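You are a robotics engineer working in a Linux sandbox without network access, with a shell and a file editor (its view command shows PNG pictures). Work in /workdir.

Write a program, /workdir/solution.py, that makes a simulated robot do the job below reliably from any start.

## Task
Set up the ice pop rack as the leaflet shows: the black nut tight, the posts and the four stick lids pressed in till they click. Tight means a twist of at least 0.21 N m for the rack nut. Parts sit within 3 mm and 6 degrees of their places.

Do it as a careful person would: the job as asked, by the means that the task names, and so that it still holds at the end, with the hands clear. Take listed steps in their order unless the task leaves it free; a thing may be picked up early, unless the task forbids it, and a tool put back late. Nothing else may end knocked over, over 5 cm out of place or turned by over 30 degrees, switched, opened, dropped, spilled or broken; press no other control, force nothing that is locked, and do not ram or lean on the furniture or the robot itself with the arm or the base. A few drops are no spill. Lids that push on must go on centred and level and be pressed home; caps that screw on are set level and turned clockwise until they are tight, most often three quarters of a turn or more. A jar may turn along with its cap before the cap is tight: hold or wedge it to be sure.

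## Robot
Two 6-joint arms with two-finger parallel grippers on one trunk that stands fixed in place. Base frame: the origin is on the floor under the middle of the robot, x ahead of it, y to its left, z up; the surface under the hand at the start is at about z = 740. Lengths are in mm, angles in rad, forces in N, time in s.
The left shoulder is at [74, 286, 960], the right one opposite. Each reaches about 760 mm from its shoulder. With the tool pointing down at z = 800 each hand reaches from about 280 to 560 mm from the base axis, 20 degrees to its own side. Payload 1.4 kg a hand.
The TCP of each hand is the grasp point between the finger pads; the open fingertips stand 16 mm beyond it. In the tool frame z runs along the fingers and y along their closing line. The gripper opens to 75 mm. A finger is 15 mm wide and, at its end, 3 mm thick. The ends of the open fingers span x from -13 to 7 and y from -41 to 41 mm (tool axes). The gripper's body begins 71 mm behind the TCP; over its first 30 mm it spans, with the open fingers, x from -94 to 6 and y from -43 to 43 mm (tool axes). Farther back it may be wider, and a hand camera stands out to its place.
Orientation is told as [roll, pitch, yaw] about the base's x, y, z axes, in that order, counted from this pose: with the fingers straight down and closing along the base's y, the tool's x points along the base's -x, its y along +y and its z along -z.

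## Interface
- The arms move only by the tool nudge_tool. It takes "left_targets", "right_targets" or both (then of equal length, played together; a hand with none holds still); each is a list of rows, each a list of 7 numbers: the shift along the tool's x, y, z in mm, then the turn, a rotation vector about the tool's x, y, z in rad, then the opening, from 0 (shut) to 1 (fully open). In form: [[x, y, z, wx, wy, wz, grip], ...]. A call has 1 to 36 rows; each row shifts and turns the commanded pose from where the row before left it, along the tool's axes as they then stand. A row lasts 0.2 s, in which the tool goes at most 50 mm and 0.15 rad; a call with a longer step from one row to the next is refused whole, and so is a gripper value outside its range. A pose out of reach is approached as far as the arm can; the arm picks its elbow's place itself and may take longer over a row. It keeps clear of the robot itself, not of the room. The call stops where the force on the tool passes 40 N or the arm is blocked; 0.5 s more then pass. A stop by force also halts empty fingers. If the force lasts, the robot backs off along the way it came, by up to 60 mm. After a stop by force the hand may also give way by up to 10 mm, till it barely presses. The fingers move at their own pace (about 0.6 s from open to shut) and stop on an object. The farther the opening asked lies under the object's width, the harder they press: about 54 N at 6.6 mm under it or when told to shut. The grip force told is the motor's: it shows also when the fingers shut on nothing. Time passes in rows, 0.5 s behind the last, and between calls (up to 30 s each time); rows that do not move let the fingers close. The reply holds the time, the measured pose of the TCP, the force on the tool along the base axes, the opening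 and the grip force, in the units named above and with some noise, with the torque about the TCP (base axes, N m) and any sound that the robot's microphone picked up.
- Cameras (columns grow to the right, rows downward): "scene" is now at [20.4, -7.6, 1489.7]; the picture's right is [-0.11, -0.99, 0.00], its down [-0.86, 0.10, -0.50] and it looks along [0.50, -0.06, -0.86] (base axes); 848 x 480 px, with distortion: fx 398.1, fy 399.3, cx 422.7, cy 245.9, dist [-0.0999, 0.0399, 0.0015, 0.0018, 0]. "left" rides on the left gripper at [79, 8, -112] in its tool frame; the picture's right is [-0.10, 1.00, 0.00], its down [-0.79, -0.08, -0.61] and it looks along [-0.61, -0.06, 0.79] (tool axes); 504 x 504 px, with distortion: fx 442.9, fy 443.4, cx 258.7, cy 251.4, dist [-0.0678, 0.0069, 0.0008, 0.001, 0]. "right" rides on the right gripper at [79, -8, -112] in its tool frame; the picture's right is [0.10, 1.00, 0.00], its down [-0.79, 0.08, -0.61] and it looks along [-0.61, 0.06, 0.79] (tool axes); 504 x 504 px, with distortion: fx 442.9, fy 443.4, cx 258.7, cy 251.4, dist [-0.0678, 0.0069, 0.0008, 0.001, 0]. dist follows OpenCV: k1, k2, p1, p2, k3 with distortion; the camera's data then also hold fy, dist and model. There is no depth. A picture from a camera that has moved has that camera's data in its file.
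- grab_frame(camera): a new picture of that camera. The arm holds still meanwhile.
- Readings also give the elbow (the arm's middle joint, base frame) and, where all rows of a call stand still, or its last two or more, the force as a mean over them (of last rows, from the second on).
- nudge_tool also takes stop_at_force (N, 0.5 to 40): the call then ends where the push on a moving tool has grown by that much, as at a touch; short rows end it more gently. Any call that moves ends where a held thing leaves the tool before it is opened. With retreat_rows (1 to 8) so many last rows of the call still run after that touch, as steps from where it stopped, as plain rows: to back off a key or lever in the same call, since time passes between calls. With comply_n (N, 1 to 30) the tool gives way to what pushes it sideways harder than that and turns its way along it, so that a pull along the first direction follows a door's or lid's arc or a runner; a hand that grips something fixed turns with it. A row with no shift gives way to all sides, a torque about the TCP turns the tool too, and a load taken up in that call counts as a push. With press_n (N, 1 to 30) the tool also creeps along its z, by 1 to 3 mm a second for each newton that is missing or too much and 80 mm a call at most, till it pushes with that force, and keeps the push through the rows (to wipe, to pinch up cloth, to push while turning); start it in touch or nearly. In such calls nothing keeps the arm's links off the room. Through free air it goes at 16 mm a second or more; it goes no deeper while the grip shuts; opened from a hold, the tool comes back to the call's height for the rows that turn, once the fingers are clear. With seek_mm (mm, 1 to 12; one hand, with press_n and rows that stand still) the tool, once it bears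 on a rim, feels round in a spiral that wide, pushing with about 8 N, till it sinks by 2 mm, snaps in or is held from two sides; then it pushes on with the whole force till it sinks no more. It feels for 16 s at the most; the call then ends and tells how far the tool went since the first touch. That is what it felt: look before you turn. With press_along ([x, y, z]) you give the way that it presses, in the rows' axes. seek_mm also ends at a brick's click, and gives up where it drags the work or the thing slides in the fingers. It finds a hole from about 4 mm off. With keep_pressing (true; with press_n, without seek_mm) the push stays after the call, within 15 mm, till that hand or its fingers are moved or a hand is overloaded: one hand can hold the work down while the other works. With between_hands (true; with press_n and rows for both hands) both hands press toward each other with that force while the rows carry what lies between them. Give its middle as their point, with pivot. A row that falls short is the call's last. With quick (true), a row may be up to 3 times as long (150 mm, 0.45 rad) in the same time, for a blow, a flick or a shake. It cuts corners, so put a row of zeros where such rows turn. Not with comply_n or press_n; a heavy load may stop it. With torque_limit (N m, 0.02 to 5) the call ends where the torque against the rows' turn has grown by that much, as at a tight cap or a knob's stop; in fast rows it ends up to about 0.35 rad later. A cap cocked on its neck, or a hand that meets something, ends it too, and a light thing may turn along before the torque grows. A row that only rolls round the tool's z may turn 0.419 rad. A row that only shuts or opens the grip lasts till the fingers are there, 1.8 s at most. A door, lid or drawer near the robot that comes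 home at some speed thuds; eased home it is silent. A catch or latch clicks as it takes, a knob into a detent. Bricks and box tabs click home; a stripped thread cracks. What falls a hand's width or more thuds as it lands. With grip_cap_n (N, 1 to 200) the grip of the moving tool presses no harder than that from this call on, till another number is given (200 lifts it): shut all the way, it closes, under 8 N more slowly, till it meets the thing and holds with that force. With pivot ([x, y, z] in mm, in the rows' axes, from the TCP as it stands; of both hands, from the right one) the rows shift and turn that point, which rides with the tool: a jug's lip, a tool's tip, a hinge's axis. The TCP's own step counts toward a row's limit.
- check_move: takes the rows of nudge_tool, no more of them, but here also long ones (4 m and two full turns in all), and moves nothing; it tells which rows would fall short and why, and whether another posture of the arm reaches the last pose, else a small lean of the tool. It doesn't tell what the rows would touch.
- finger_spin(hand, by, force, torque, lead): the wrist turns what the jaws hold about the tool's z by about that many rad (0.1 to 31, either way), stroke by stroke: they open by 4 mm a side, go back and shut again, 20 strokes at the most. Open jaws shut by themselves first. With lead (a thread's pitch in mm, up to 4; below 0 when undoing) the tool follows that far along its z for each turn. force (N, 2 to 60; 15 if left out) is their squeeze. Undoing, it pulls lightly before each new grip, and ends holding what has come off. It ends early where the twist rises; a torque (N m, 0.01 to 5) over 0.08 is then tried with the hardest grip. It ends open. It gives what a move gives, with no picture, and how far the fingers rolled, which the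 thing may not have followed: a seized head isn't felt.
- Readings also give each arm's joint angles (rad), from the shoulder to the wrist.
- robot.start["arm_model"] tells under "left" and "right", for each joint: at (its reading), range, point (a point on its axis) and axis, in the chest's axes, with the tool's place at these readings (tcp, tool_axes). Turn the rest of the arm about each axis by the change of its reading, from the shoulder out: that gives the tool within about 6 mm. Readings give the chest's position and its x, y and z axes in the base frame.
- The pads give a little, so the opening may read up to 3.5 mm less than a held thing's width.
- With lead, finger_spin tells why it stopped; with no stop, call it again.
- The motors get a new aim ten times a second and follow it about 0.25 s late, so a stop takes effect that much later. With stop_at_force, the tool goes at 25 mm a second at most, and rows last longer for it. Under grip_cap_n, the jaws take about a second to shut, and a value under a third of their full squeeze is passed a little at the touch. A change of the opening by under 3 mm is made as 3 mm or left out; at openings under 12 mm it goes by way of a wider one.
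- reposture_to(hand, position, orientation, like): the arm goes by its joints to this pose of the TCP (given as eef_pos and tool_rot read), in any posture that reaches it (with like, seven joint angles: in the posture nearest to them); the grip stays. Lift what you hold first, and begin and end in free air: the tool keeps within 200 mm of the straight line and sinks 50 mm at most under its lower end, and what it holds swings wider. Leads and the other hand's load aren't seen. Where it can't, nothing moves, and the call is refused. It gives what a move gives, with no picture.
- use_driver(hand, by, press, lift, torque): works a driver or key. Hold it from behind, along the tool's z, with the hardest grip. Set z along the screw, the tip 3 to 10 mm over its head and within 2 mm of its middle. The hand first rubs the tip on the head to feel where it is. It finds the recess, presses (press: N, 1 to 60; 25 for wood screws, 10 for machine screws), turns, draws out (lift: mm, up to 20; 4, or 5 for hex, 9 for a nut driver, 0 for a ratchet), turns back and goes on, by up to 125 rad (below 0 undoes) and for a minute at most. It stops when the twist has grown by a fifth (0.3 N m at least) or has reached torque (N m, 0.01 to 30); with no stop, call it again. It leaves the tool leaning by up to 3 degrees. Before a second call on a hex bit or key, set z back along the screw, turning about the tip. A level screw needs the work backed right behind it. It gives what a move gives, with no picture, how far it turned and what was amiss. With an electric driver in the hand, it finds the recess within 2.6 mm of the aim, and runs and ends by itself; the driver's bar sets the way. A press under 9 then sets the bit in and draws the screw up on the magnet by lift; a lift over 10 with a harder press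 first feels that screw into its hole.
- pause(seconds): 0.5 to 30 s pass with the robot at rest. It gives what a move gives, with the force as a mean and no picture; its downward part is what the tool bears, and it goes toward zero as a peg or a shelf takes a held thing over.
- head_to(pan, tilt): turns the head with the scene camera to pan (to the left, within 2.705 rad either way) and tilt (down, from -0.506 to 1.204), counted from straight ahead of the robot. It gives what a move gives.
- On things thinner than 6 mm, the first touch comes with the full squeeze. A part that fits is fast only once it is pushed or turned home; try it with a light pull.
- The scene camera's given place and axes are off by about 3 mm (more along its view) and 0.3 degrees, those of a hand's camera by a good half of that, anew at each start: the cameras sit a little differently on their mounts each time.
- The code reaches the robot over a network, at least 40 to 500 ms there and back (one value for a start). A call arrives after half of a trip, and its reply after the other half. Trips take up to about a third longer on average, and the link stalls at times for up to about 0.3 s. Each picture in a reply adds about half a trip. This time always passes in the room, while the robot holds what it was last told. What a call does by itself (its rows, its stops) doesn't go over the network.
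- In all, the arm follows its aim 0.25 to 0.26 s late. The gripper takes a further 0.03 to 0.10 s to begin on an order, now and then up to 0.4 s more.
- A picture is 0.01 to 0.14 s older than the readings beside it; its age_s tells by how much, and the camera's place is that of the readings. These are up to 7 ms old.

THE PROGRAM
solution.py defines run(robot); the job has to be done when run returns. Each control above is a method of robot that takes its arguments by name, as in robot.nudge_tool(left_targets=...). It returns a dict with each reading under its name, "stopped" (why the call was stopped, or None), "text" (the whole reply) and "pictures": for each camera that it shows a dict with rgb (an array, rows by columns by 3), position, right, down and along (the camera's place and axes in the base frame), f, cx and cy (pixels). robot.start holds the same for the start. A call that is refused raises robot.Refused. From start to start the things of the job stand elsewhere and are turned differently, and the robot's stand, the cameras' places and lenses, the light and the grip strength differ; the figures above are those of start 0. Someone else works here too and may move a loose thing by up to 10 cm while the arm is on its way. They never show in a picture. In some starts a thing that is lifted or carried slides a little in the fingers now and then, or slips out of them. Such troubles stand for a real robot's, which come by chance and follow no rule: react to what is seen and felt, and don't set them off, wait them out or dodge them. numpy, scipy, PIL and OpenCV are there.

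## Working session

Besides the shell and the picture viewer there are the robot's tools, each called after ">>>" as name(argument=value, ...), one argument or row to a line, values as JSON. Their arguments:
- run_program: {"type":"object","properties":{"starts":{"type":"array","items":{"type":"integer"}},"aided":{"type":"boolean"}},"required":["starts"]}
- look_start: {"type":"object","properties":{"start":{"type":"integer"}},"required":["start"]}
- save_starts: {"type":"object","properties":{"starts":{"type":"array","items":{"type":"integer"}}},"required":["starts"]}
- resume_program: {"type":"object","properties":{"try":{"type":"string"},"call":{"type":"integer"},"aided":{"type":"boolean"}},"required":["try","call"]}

Start 0 reads:
time: 0.0
left_eef_pos: [271.6, 36.9, 956.7]
left_tool_rot: [-0.003, -0.005, -0.002]
left_ft_force: [-0.3, -0.3, 0.2]
left_torque: [0.02, -0.02, -0.02]
left_grip_width: 75.0
left_grasp_force: 0.0
left_joint angles: [0.801, 0.361, 0.0, 1.487, 1.286, 1.573, 0.798]
left_elbow: [138.9, 219.1, 1207.0]
right_eef_pos: [290.9, -163.7, 980.5]
right_tool_rot: [0.002, 0.002, 0.002]
right_ft_force: [-0.3, 0.1, 0.1]
right_torque: [-0.01, 0.01, 0.0]
right_grip_width: 75.0
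right_grasp_force: 0.1
right_joint angles: [0.459, 0.131, 0.0, 1.684, 1.326, 1.569, 0.457]
right_elbow: [108.9, -276.0, 1221.8]
chest position: [-0.1, -0.1, 960.1]
chest axes: [[1.0, 0.0, 0.0], [0.0, 1.0, 0.0], [0.0, 0.0, 1.0]]
head pan, tilt: [-0.113, 1.045]
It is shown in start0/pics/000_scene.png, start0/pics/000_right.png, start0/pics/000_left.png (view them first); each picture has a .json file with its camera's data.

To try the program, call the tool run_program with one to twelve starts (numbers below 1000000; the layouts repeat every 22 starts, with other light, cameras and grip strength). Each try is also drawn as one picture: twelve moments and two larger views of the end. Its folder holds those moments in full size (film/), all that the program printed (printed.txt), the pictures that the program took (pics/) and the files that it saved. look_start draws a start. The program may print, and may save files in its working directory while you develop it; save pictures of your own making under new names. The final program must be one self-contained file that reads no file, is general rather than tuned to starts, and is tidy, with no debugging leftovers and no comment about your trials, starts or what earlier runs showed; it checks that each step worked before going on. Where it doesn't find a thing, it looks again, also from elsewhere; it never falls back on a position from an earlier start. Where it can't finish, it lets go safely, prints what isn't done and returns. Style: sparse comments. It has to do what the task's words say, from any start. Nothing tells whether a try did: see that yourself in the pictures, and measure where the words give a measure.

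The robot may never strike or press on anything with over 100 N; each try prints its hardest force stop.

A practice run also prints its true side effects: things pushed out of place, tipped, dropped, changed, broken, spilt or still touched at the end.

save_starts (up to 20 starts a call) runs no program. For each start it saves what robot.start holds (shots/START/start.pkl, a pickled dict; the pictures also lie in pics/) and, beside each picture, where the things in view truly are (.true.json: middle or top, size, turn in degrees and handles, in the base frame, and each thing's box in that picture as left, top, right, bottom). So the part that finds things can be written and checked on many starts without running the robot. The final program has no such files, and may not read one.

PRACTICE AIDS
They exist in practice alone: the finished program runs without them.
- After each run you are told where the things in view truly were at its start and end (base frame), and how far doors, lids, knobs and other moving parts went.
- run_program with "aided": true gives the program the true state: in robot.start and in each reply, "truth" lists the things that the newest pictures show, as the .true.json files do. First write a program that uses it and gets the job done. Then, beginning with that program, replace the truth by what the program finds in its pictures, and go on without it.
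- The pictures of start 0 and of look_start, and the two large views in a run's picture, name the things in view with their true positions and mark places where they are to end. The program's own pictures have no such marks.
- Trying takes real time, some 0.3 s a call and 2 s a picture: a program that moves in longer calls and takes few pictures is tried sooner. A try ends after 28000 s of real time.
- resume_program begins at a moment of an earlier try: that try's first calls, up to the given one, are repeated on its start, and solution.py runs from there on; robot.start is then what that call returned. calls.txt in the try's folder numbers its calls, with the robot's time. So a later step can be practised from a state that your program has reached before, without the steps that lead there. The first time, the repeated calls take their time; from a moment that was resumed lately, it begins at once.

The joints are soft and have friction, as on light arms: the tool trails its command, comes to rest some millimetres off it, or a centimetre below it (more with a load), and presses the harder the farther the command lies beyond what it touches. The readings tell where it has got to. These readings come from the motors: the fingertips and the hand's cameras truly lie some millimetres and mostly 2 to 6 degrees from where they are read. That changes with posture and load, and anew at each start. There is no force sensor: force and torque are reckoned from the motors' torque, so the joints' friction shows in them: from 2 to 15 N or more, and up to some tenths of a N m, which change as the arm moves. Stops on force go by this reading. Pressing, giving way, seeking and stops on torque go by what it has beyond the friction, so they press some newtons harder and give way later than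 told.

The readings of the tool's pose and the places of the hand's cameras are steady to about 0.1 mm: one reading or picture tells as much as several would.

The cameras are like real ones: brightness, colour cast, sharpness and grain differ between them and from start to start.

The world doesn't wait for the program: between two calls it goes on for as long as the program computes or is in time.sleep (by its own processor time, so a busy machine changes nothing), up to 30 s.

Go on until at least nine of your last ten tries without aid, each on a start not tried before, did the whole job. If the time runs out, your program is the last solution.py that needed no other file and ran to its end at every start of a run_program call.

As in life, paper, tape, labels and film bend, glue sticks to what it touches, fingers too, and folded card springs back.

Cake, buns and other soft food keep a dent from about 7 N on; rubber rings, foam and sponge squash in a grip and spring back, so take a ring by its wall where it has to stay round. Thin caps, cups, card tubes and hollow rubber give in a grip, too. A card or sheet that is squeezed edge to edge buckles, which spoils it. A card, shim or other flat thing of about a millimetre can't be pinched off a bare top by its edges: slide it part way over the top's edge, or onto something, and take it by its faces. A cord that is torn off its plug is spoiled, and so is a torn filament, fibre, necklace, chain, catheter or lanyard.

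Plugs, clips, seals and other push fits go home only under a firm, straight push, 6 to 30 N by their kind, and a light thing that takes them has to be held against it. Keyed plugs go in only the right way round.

```bash
cd /workdir; ls -laR . | head -50; cat start0/pics/*.json; nproc; free -g; python3 -V; python3 -c "import cv2, scipy, numpy; print(cv2.__version__, scipy.__version__, numpy.__version__)"; pip list 2>/dev/null
```

```text
.:
total 16
drwxr-xr-x  4 agent agent 4096 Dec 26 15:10 .
drwxr-xr-x 22 root  root  4096 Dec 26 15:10 ..
drwxr-xr-x  2 agent agent 4096 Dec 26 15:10 pics
drwxr-xr-x  3 agent agent 4096 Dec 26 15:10 start0

./pics:
total 8
drwxr-xr-x 2 agent agent 4096 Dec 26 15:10 .
drwxr-xr-x 4 agent agent 4096 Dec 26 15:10 ..

./start0:
total 12
drwxr-xr-x 3 agent agent 4096 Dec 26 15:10 .
drwxr-xr-x 4 agent agent 4096 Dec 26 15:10 ..
drwxr-xr-x 2 agent agent 4096 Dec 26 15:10 pics

./start0/pics:
total 1204
drwxr-xr-x 2 agent agent   4096 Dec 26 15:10 .
drwxr-xr-x 3 agent agent   4096 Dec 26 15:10 ..
-rw-r--r-- 1 agent agent    271 Jan  1  1970 000_left.json
-rw-r--r-- 1 agent agent 302620 Jan  1  1970 000_left.png
-rw-r--r-- 1 agent agent    273 Jan  1  1970 000_right.json
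-rw-r--r-- 1 agent agent 363786 Jan  1  1970 000_right.png
-rw-r--r-- 1 agent agent    271 Jan  1  1970 000_scene.json
-rw-r--r-- 1 agent agent 543332 Jan  1  1970 000_scene.png
{"position": [191.7, 45.1, 1069.7], "right": [0.1002, 0.995, -0.0032], "down": [0.7832, -0.077, 0.617], "along": [0.6137, -0.0643, -0.7869], "f": 442.9, "cx": 258.7, "cy": 251.4, "fy": 443.4, "dist": [-0.0678, 0.0069, 0.0008, 0.001, 0], "model": "radial", "age_s": 0.035}{"position": [211.8, -171.9, 1093.1], "right": [-0.0981, 0.9951, 0.003], "down": [0.7876, 0.0757, 0.6116], "along": [0.6084, 0.0624, -0.7912], "f": 442.9, "cx": 258.7, "cy": 251.4, "fy": 443.4, "dist": [-0.0678, 0.0069, 0.0008, 0.001, 0], "model": "radial", "age_s": 0.046}{"position": [20.4, -7.6, 1489.7], "right": [-0.114, -0.9935, 0.0], "down": [-0.8594, 0.0986, -0.5017], "along": [0.4985, -0.0572, -0.865], "f": 398.1, "cx": 422.7, "cy": 245.9, "fy": 399.3, "dist": [-0.0999, 0.0399, 0.0015, 0.0018, 0], "model": "radial", "age_s": 0.041}2
               total        used        free      shared  buff/cache   available
Mem:               3           0           3           0           0           3
Swap:              0           0           0
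Python 3.13.15
4.12.0 1.16.1 2.3.5
```

View /workdir/start0/pics/000_scene.png

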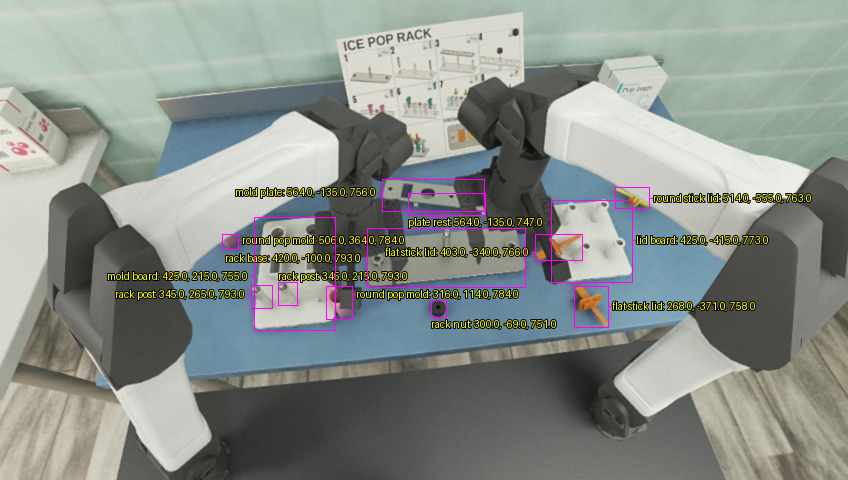

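View /workdir/start0/pics/000_right.png

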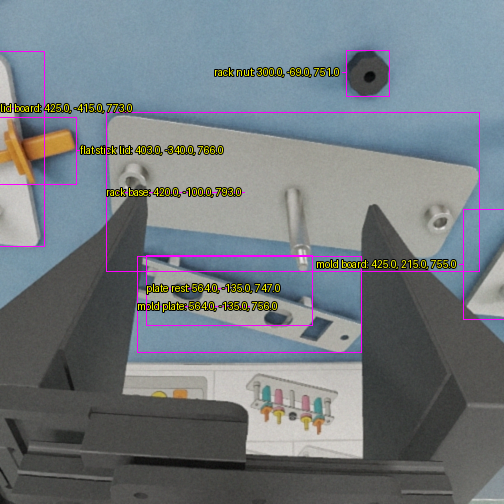

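View /workdir/start0/pics/000_left.png

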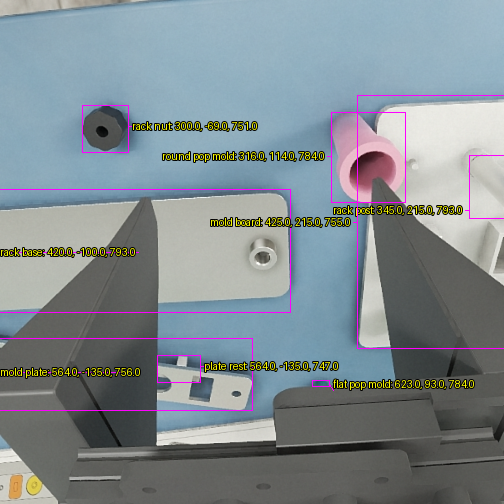

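>>> save_starts(
  starts=[0,1,2,3,4,5,6,7,8,9,10,11,12,13,14,15,16,17,18,19],
)

```text
shots/0: start.pkl, pics/000_scene.true.json, pics/000_right.true.json, pics/000_left.true.json
shots/1: start.pkl, pics/000_scene.true.json, pics/000_right.true.json, pics/000_left.true.json
shots/2: start.pkl, pics/000_scene.true.json, pics/000_right.true.json, pics/000_left.true.json
shots/3: start.pkl, pics/000_scene.true.json, pics/000_right.true.json, pics/000_left.true.json
shots/4: start.pkl, pics/000_scene.true.json, pics/000_right.true.json, pics/000_left.true.json
shots/5: start.pkl, pics/000_scene.true.json, pics/000_right.true.json, pics/000_left.true.json
shots/6: start.pkl, pics/000_scene.true.json, pics/000_right.true.json, pics/000_left.true.json
shots/7: start.pkl, pics/000_scene.true.json, pics/000_right.true.json, pics/000_left.true.json
shots/8: start.pkl, pics/000_scene.true.json, pics/000_right.true.json, pics/000_left.true.json
shots/9: start.pkl, pics/000_scene.true.json, pics/000_right.true.json, pics/000_left.true.json
shots/10: start.pkl, pics/000_scene.true.json, pics/000_right.true.json, pics/000_left.true.json
shots/11: start.pkl, pics/000_scene.true.json, pics/000_right.true.json, pics/000_left.true.json
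shots/12: start.pkl, pics/000_scene.true.json, pics/000_right.true.json, pics/000_left.true.json
shots/13: start.pkl, pics/000_scene.true.json, pics/000_right.true.json, pics/000_left.true.json
shots/14: start.pkl, pics/000_scene.true.json, pics/000_right.true.json, pics/000_left.true.json
shots/15: start.pkl, pics/000_scene.true.json, pics/000_right.true.json, pics/000_left.true.json
shots/16: start.pkl, pics/000_scene.true.json, pics/000_right.true.json, pics/000_left.true.json
shots/17: start.pkl, pics/000_scene.true.json, pics/000_right.true.json, pics/000_left.true.json
shots/18: start.pkl, pics/000_scene.true.json, pics/000_right.true.json, pics/000_left.true.json
shots/19: start.pkl, pics/000_scene.true.json, pics/000_right.true.json, pics/000_left.true.json
```

>>> look_start(
  start=1,
)

```text
time: 0.0
left_eef_pos: [307.3, 132.1, 956.9]
left_tool_rot: [0.004, -0.003, -0.002]
left_ft_force: [0.2, 0.1, 1.0]
left_torque: [0.02, 0.05, -0.05]
left_grip_width: 75.0
left_grasp_force: 0.1
left_joint angles: [0.525, 0.246, 0.0, 1.639, 1.253, 1.576, 0.522]
left_elbow: [132.8, 258.1, 1216.0]
right_eef_pos: [325.0, -79.0, 957.2]
right_tool_rot: [0.0, -0.003, 0.003]
right_ft_force: [0.1, -0.5, -0.8]
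right_torque: [0.01, 0.02, -0.01]
right_grip_width: 75.0
right_grasp_force: 0.0
right_joint angles: [0.621, 0.419, 0.0, 1.407, 1.314, 1.573, 0.618]
right_elbow: [163.0, -226.1, 1201.0]
chest position: [-0.1, 0.1, 960.0]
chest axes: [[1.0, 0.0, 0.0], [0.0, 1.0, 0.0], [0.0, 0.0, 1.0]]
head pan, tilt: [-0.175, 1.086]
pictures: runs/002_start1/pics/000_scene.png, runs/002_start1/pics/000_right.png, runs/002_start1/pics/000_left.png
```

```bash
cd /workdir; ls -R shots/0 runs; cat shots/0/pics/000_scene.true.json; echo; python3 -c "
import pickle
d=pickle.load(open('shots/0/start.pkl','rb'))
for k,v in d.items():
    if k=='pictures':
        for c,p in v.items(): print(c,{a:(b if a!='rgb' else b.shape) for a,b in p.items()})
    else: print(k,':',v)
"
```

```text
runs:
002_start1

runs/002_start1:
pics

runs/002_start1/pics:
000_left.json
000_left.png
000_right.json
000_right.png
000_scene.json
000_scene.png

shots/0:
pics
start.pkl

shots/0/pics:
000_left.json
000_left.png
000_left.true.json
000_right.json
000_right.png
000_right.true.json
000_scene.json
000_scene.png
000_scene.true.json
{"time_s": 0.0, "things": [{"name": "mold plate", "centre": [564.0, -135.0, 756.0], "size": [312.0, 56.0, 5.0], "yaw": -105.0, "tilt": 0, "foot_top_z": [754.0, 759.0], "box": [382, 179, 484, 211]}, {"name": "round pop mold", "centre": [316.0, 114.0, 784.0], "size": [40.0, 40.0, 88.0], "yaw": -27.0, "tilt": 0, "foot_top_z": [740.0, 828.0], "box": [326, 286, 352, 319]}, {"name": "round pop mold", "centre": [506.0, 364.0, 784.0], "size": [40.0, 40.0, 88.0], "yaw": -160.0, "tilt": 0, "foot_top_z": [740.0, 828.0], "box": [222, 234, 238, 249]}, {"name": "flat pop mold", "centre": [623.0, 93.0, 784.0], "size": [30.0, 46.0, 88.0], "yaw": -115.0, "tilt": 0, "foot_top_z": [740.0, 828.0]}, {"name":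 "rack post", "centre": [345.0, 265.0, 793.0], "size": [18.0, 18.0, 88.0], "yaw": -90.0, "tilt": 0, "foot_top_z": [749.0, 837.0], "box": [251, 285, 272, 308]}, {"name": "rack post", "centre": [345.0, 215.0, 793.0], "size": [18.0, 18.0, 88.0], "yaw": -90.0, "tilt": 0, "foot_top_z": [749.0, 837.0], "box": [278, 282, 297, 305]}, {"name": "rack nut", "centre": [300.0, -69.0, 751.0], "size": [30.0, 30.0, 22.0], "yaw": -73.0, "tilt": 0, "foot_top_z": [740.0, 762.0], "box": [431, 300, 446, 317]}, {"name": "round stick lid", "centre": [514.0, -555.0, 763.0], "size": [42.0, 42.0, 100.0], "yaw": -112.0, "tilt": 110, "foot_top_z": [726.0, 800.0], "box": [615, 187, 649, 208]}, {"name": "flat stick lid", "centre": [403.0, -340.0, 766.0], "size": [32.0, 50.0, 100.0], "yaw": 90.0, "tilt": 115, "foot_top_z": [728.0, 803.0], "box": [535, 234, 582, 260]}, {"name": "flat stick lid", "centre": [268.0, -371.0, 758.0], "size": [32.0, 50.0, 100.0], "yaw": 10.0, "tilt": 107, "foot_top_z": [729.0, 788.0], "box": [574, 286, 608, 327]}, {"name": "rack base", "centre": [420.0, -100.0, 793.0], "size": [330.0, 110.0, 106.0], "yaw": -90.0, "tilt": 0, "foot_top_z": [740.0, 846.0], "box": [367, 228, 525, 287]}, {"name": "mold board", "centre": [425.0, 215.0, 755.0], "size": [160.0, 250.0, 30.0], "yaw": -90.0, "tilt": 0, "foot_top_z": [740.0, 770.0], "box": [254, 217, 335, 330]}, {"name": "plate rest", "centre": [564.0, -135.0, 747.0], "size": [200.0, 56.0, 14.0], "yaw": -105.0, "tilt": 0, "foot_top_z": [740.0, 754.0], "box": [408, 193, 485, 215]}, {"name": "lid board", "centre": [425.0, -415.0, 773.0], "size": [150.0, 190.0, 66.0], "yaw": -90.0, "tilt": 0, "foot_top_z": [740.0, 806.0], "box": [551, 200, 632, 282]}]}
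stopped : None
text : time: 0.0
left_eef_pos: [271.6, 36.9, 956.7]
left_tool_rot: [-0.003, -0.005, -0.002]
left_ft_force: [-0.3, -0.3, 0.2]
left_torque: [0.02, -0.02, -0.02]
left_grip_width: 75.0
left_grasp_force: 0.0
left_joint angles: [0.801, 0.361, 0.0, 1.487, 1.286, 1.573, 0.798]
left_elbow: [138.9, 219.1, 1207.0]
right_eef_pos: [290.9, -163.7, 980.5]
right_tool_rot: [0.002, 0.002, 0.002]
right_ft_force: [-0.3, 0.1, 0.1]
right_torque: [-0.01, 0.01, 0.0]
right_grip_width: 75.0
right_grasp_force: 0.1
right_joint angles: [0.459, 0.131, 0.0, 1.684, 1.326, 1.569, 0.457]
right_elbow: [108.9, -276.0, 1221.8]
chest position: [-0.1, -0.1, 960.1]
chest axes: [[1.0, 0.0, 0.0], [0.0, 1.0, 0.0], [0.0, 0.0, 1.0]]
head pan, tilt: [-0.113, 1.045]
time : 0.0
left_eef_pos : [271.6, 36.9, 956.7]
left_tool_rot : [-0.003, -0.005, -0.002]
left_ft_force : [-0.3, -0.3, 0.2]
left_torque : [0.02, -0.02, -0.02]
left_grip_width : 75.0
left_grasp_force : 0.0
left_joint angles : [0.801, 0.361, 0.0, 1.487, 1.286, 1.573, 0.798]
left_elbow : [138.9, 219.1, 1207.0]
right_eef_pos : [290.9, -163.7, 980.5]
right_tool_rot : [0.002, 0.002, 0.002]
right_ft_force : [-0.3, 0.1, 0.1]
right_torque : [-0.01, 0.01, 0.0]
right_grip_width : 75.0
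right_grasp_force : 0.1
right_joint angles : [0.459, 0.131, 0.0, 1.684, 1.326, 1.569, 0.457]
right_elbow : [108.9, -276.0, 1221.8]
chest position : [-0.1, -0.1, 960.1]
chest axes : [[1.0, 0.0, 0.0], [0.0, 1.0, 0.0], [0.0, 0.0, 1.0]]
head pan, tilt : [-0.113, 1.045]
scene {'position': array([  20.4,   -7.6, 1489.7]), 'right': array([-0.114 , -0.9935,  0.    ]), 'down': array([-0.8594,  0.0986, -0.5017]), 'along': array([ 0.4985, -0.0572, -0.865 ]), 'f': 398.1, 'cx': 422.7, 'cy': 245.9, 'fy': 399.3, 'dist': array([-0.0999,  0.0399,  0.0015,  0.0018,  0.    ]), 'model': 'radial', 'age_s': 0.041, 'rgb': (480, 848, 3)}
right {'position': array([ 211.8, -171.9, 1093.1]), 'right': array([-0.0981,  0.9951,  0.003 ]), 'down': array([0.7876, 0.0757, 0.6116]), 'along': array([ 0.6084,  0.0624, -0.7912]), 'f': 442.9, 'cx': 258.7, 'cy': 251.4, 'fy': 443.4, 'dist': array([-0.0678,  0.0069,  0.0008,  0.001 ,  0.    ]), 'model': 'radial', 'age_s': 0.046, 'rgb': (504, 504, 3)}
left {'position': array([ 191.7,   45.1, 1069.7]), 'right': array([ 0.1002,  0.995 , -0.0032]), 'down': array([ 0.7832, -0.077 ,  0.617 ]), 'along': array([ 0.6137, -0.0643, -0.7869]), 'f': 442.9, 'cx': 258.7, 'cy': 251.4, 'fy': 443.4, 'dist': array([-0.0678,  0.0069,  0.0008,  0.001 ,  0.    ]), 'model': 'radial', 'age_s': 0.035, 'rgb': (504, 504, 3)}
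arm_model : {'left': {'at': [0.80023, 0.36181, 0.0, 1.48632, 1.28648, 1.57202, 0.79779], 'range': [[-2.58309, 3.01942], [-1.53589, 2.05949], [0.0, 0.0], [0.03491, 3.05433], [-1.53589, 1.53589], [0.03491, 3.10669], [-2.05949, 2.05949]], 'point': [[60.0, 300.0, -40.9], [73.9, 285.6, 0.0], [73.9, 285.6, 0.0], [139.0, 218.6, 246.9], [314.6, 37.7, 237.5], [342.5, 9.0, 163.8], [315.2, 37.2, 128.2]], 'axis': [[0.0, 0.0, -1.0], [0.7175, 0.6965, 0.0], [0.0, 0.0, 0.0], [0.7175, 0.6965, 0.0], [0.7175, 0.6965, 0.0], [0.6965, -0.7175, 0.007], [-0.0057, 0.0043, 1.0]], 'slides': [False, False, False, False, False, False, False], 'tcp': [271.9, 36.7, -3.0], 'tool_axes': [[-1.0, 0.0024, -0.0057], [0.0024, 1.0, -0.0042], [0.0057, -0.0043, -1.0]]}, 'right': {'at': [0.45885, 0.13142, 0.0, 1.68389, 1.3268, 1.56818, 0.4578], 'range': [[-2.58309, 3.01942], [-1.53589, 2.05949], [0.0, 0.0], [0.03491, 3.05433], [-1.53589, 1.53589], [0.03491, 3.10669], [-2.05949, 2.05949]], 'point': [[60.0, -300.0, -40.9], [77.9, -291.1, 0.0], [77.9, -291.1, 0.0], [108.9, -275.8, 261.7], [335.1, -164.1, 260.6], [370.5, -146.6, 186.6], [335.0, -164.1, 151.3]], 'axis': [[0.0, 0.0, 1.0], [-0.4429, 0.8966, 0.0], [0.0, 0.0, 0.0], [-0.4429, 0.8966, 0.0], [-0.4429, 0.8966, 0.0], [-0.8966, -0.4429, 0.0004], [-0.0015, 0.0021, -1.0]], 'slides': [False, False, False, False, False, False, False], 'tcp': [290.8, -163.8, 20.4], 'tool_axes': [[-1.0, -0.0011, 0.0015], [-0.0011, 1.0, 0.0021], [-0.0015, 0.0021, -1.0]]}}
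```

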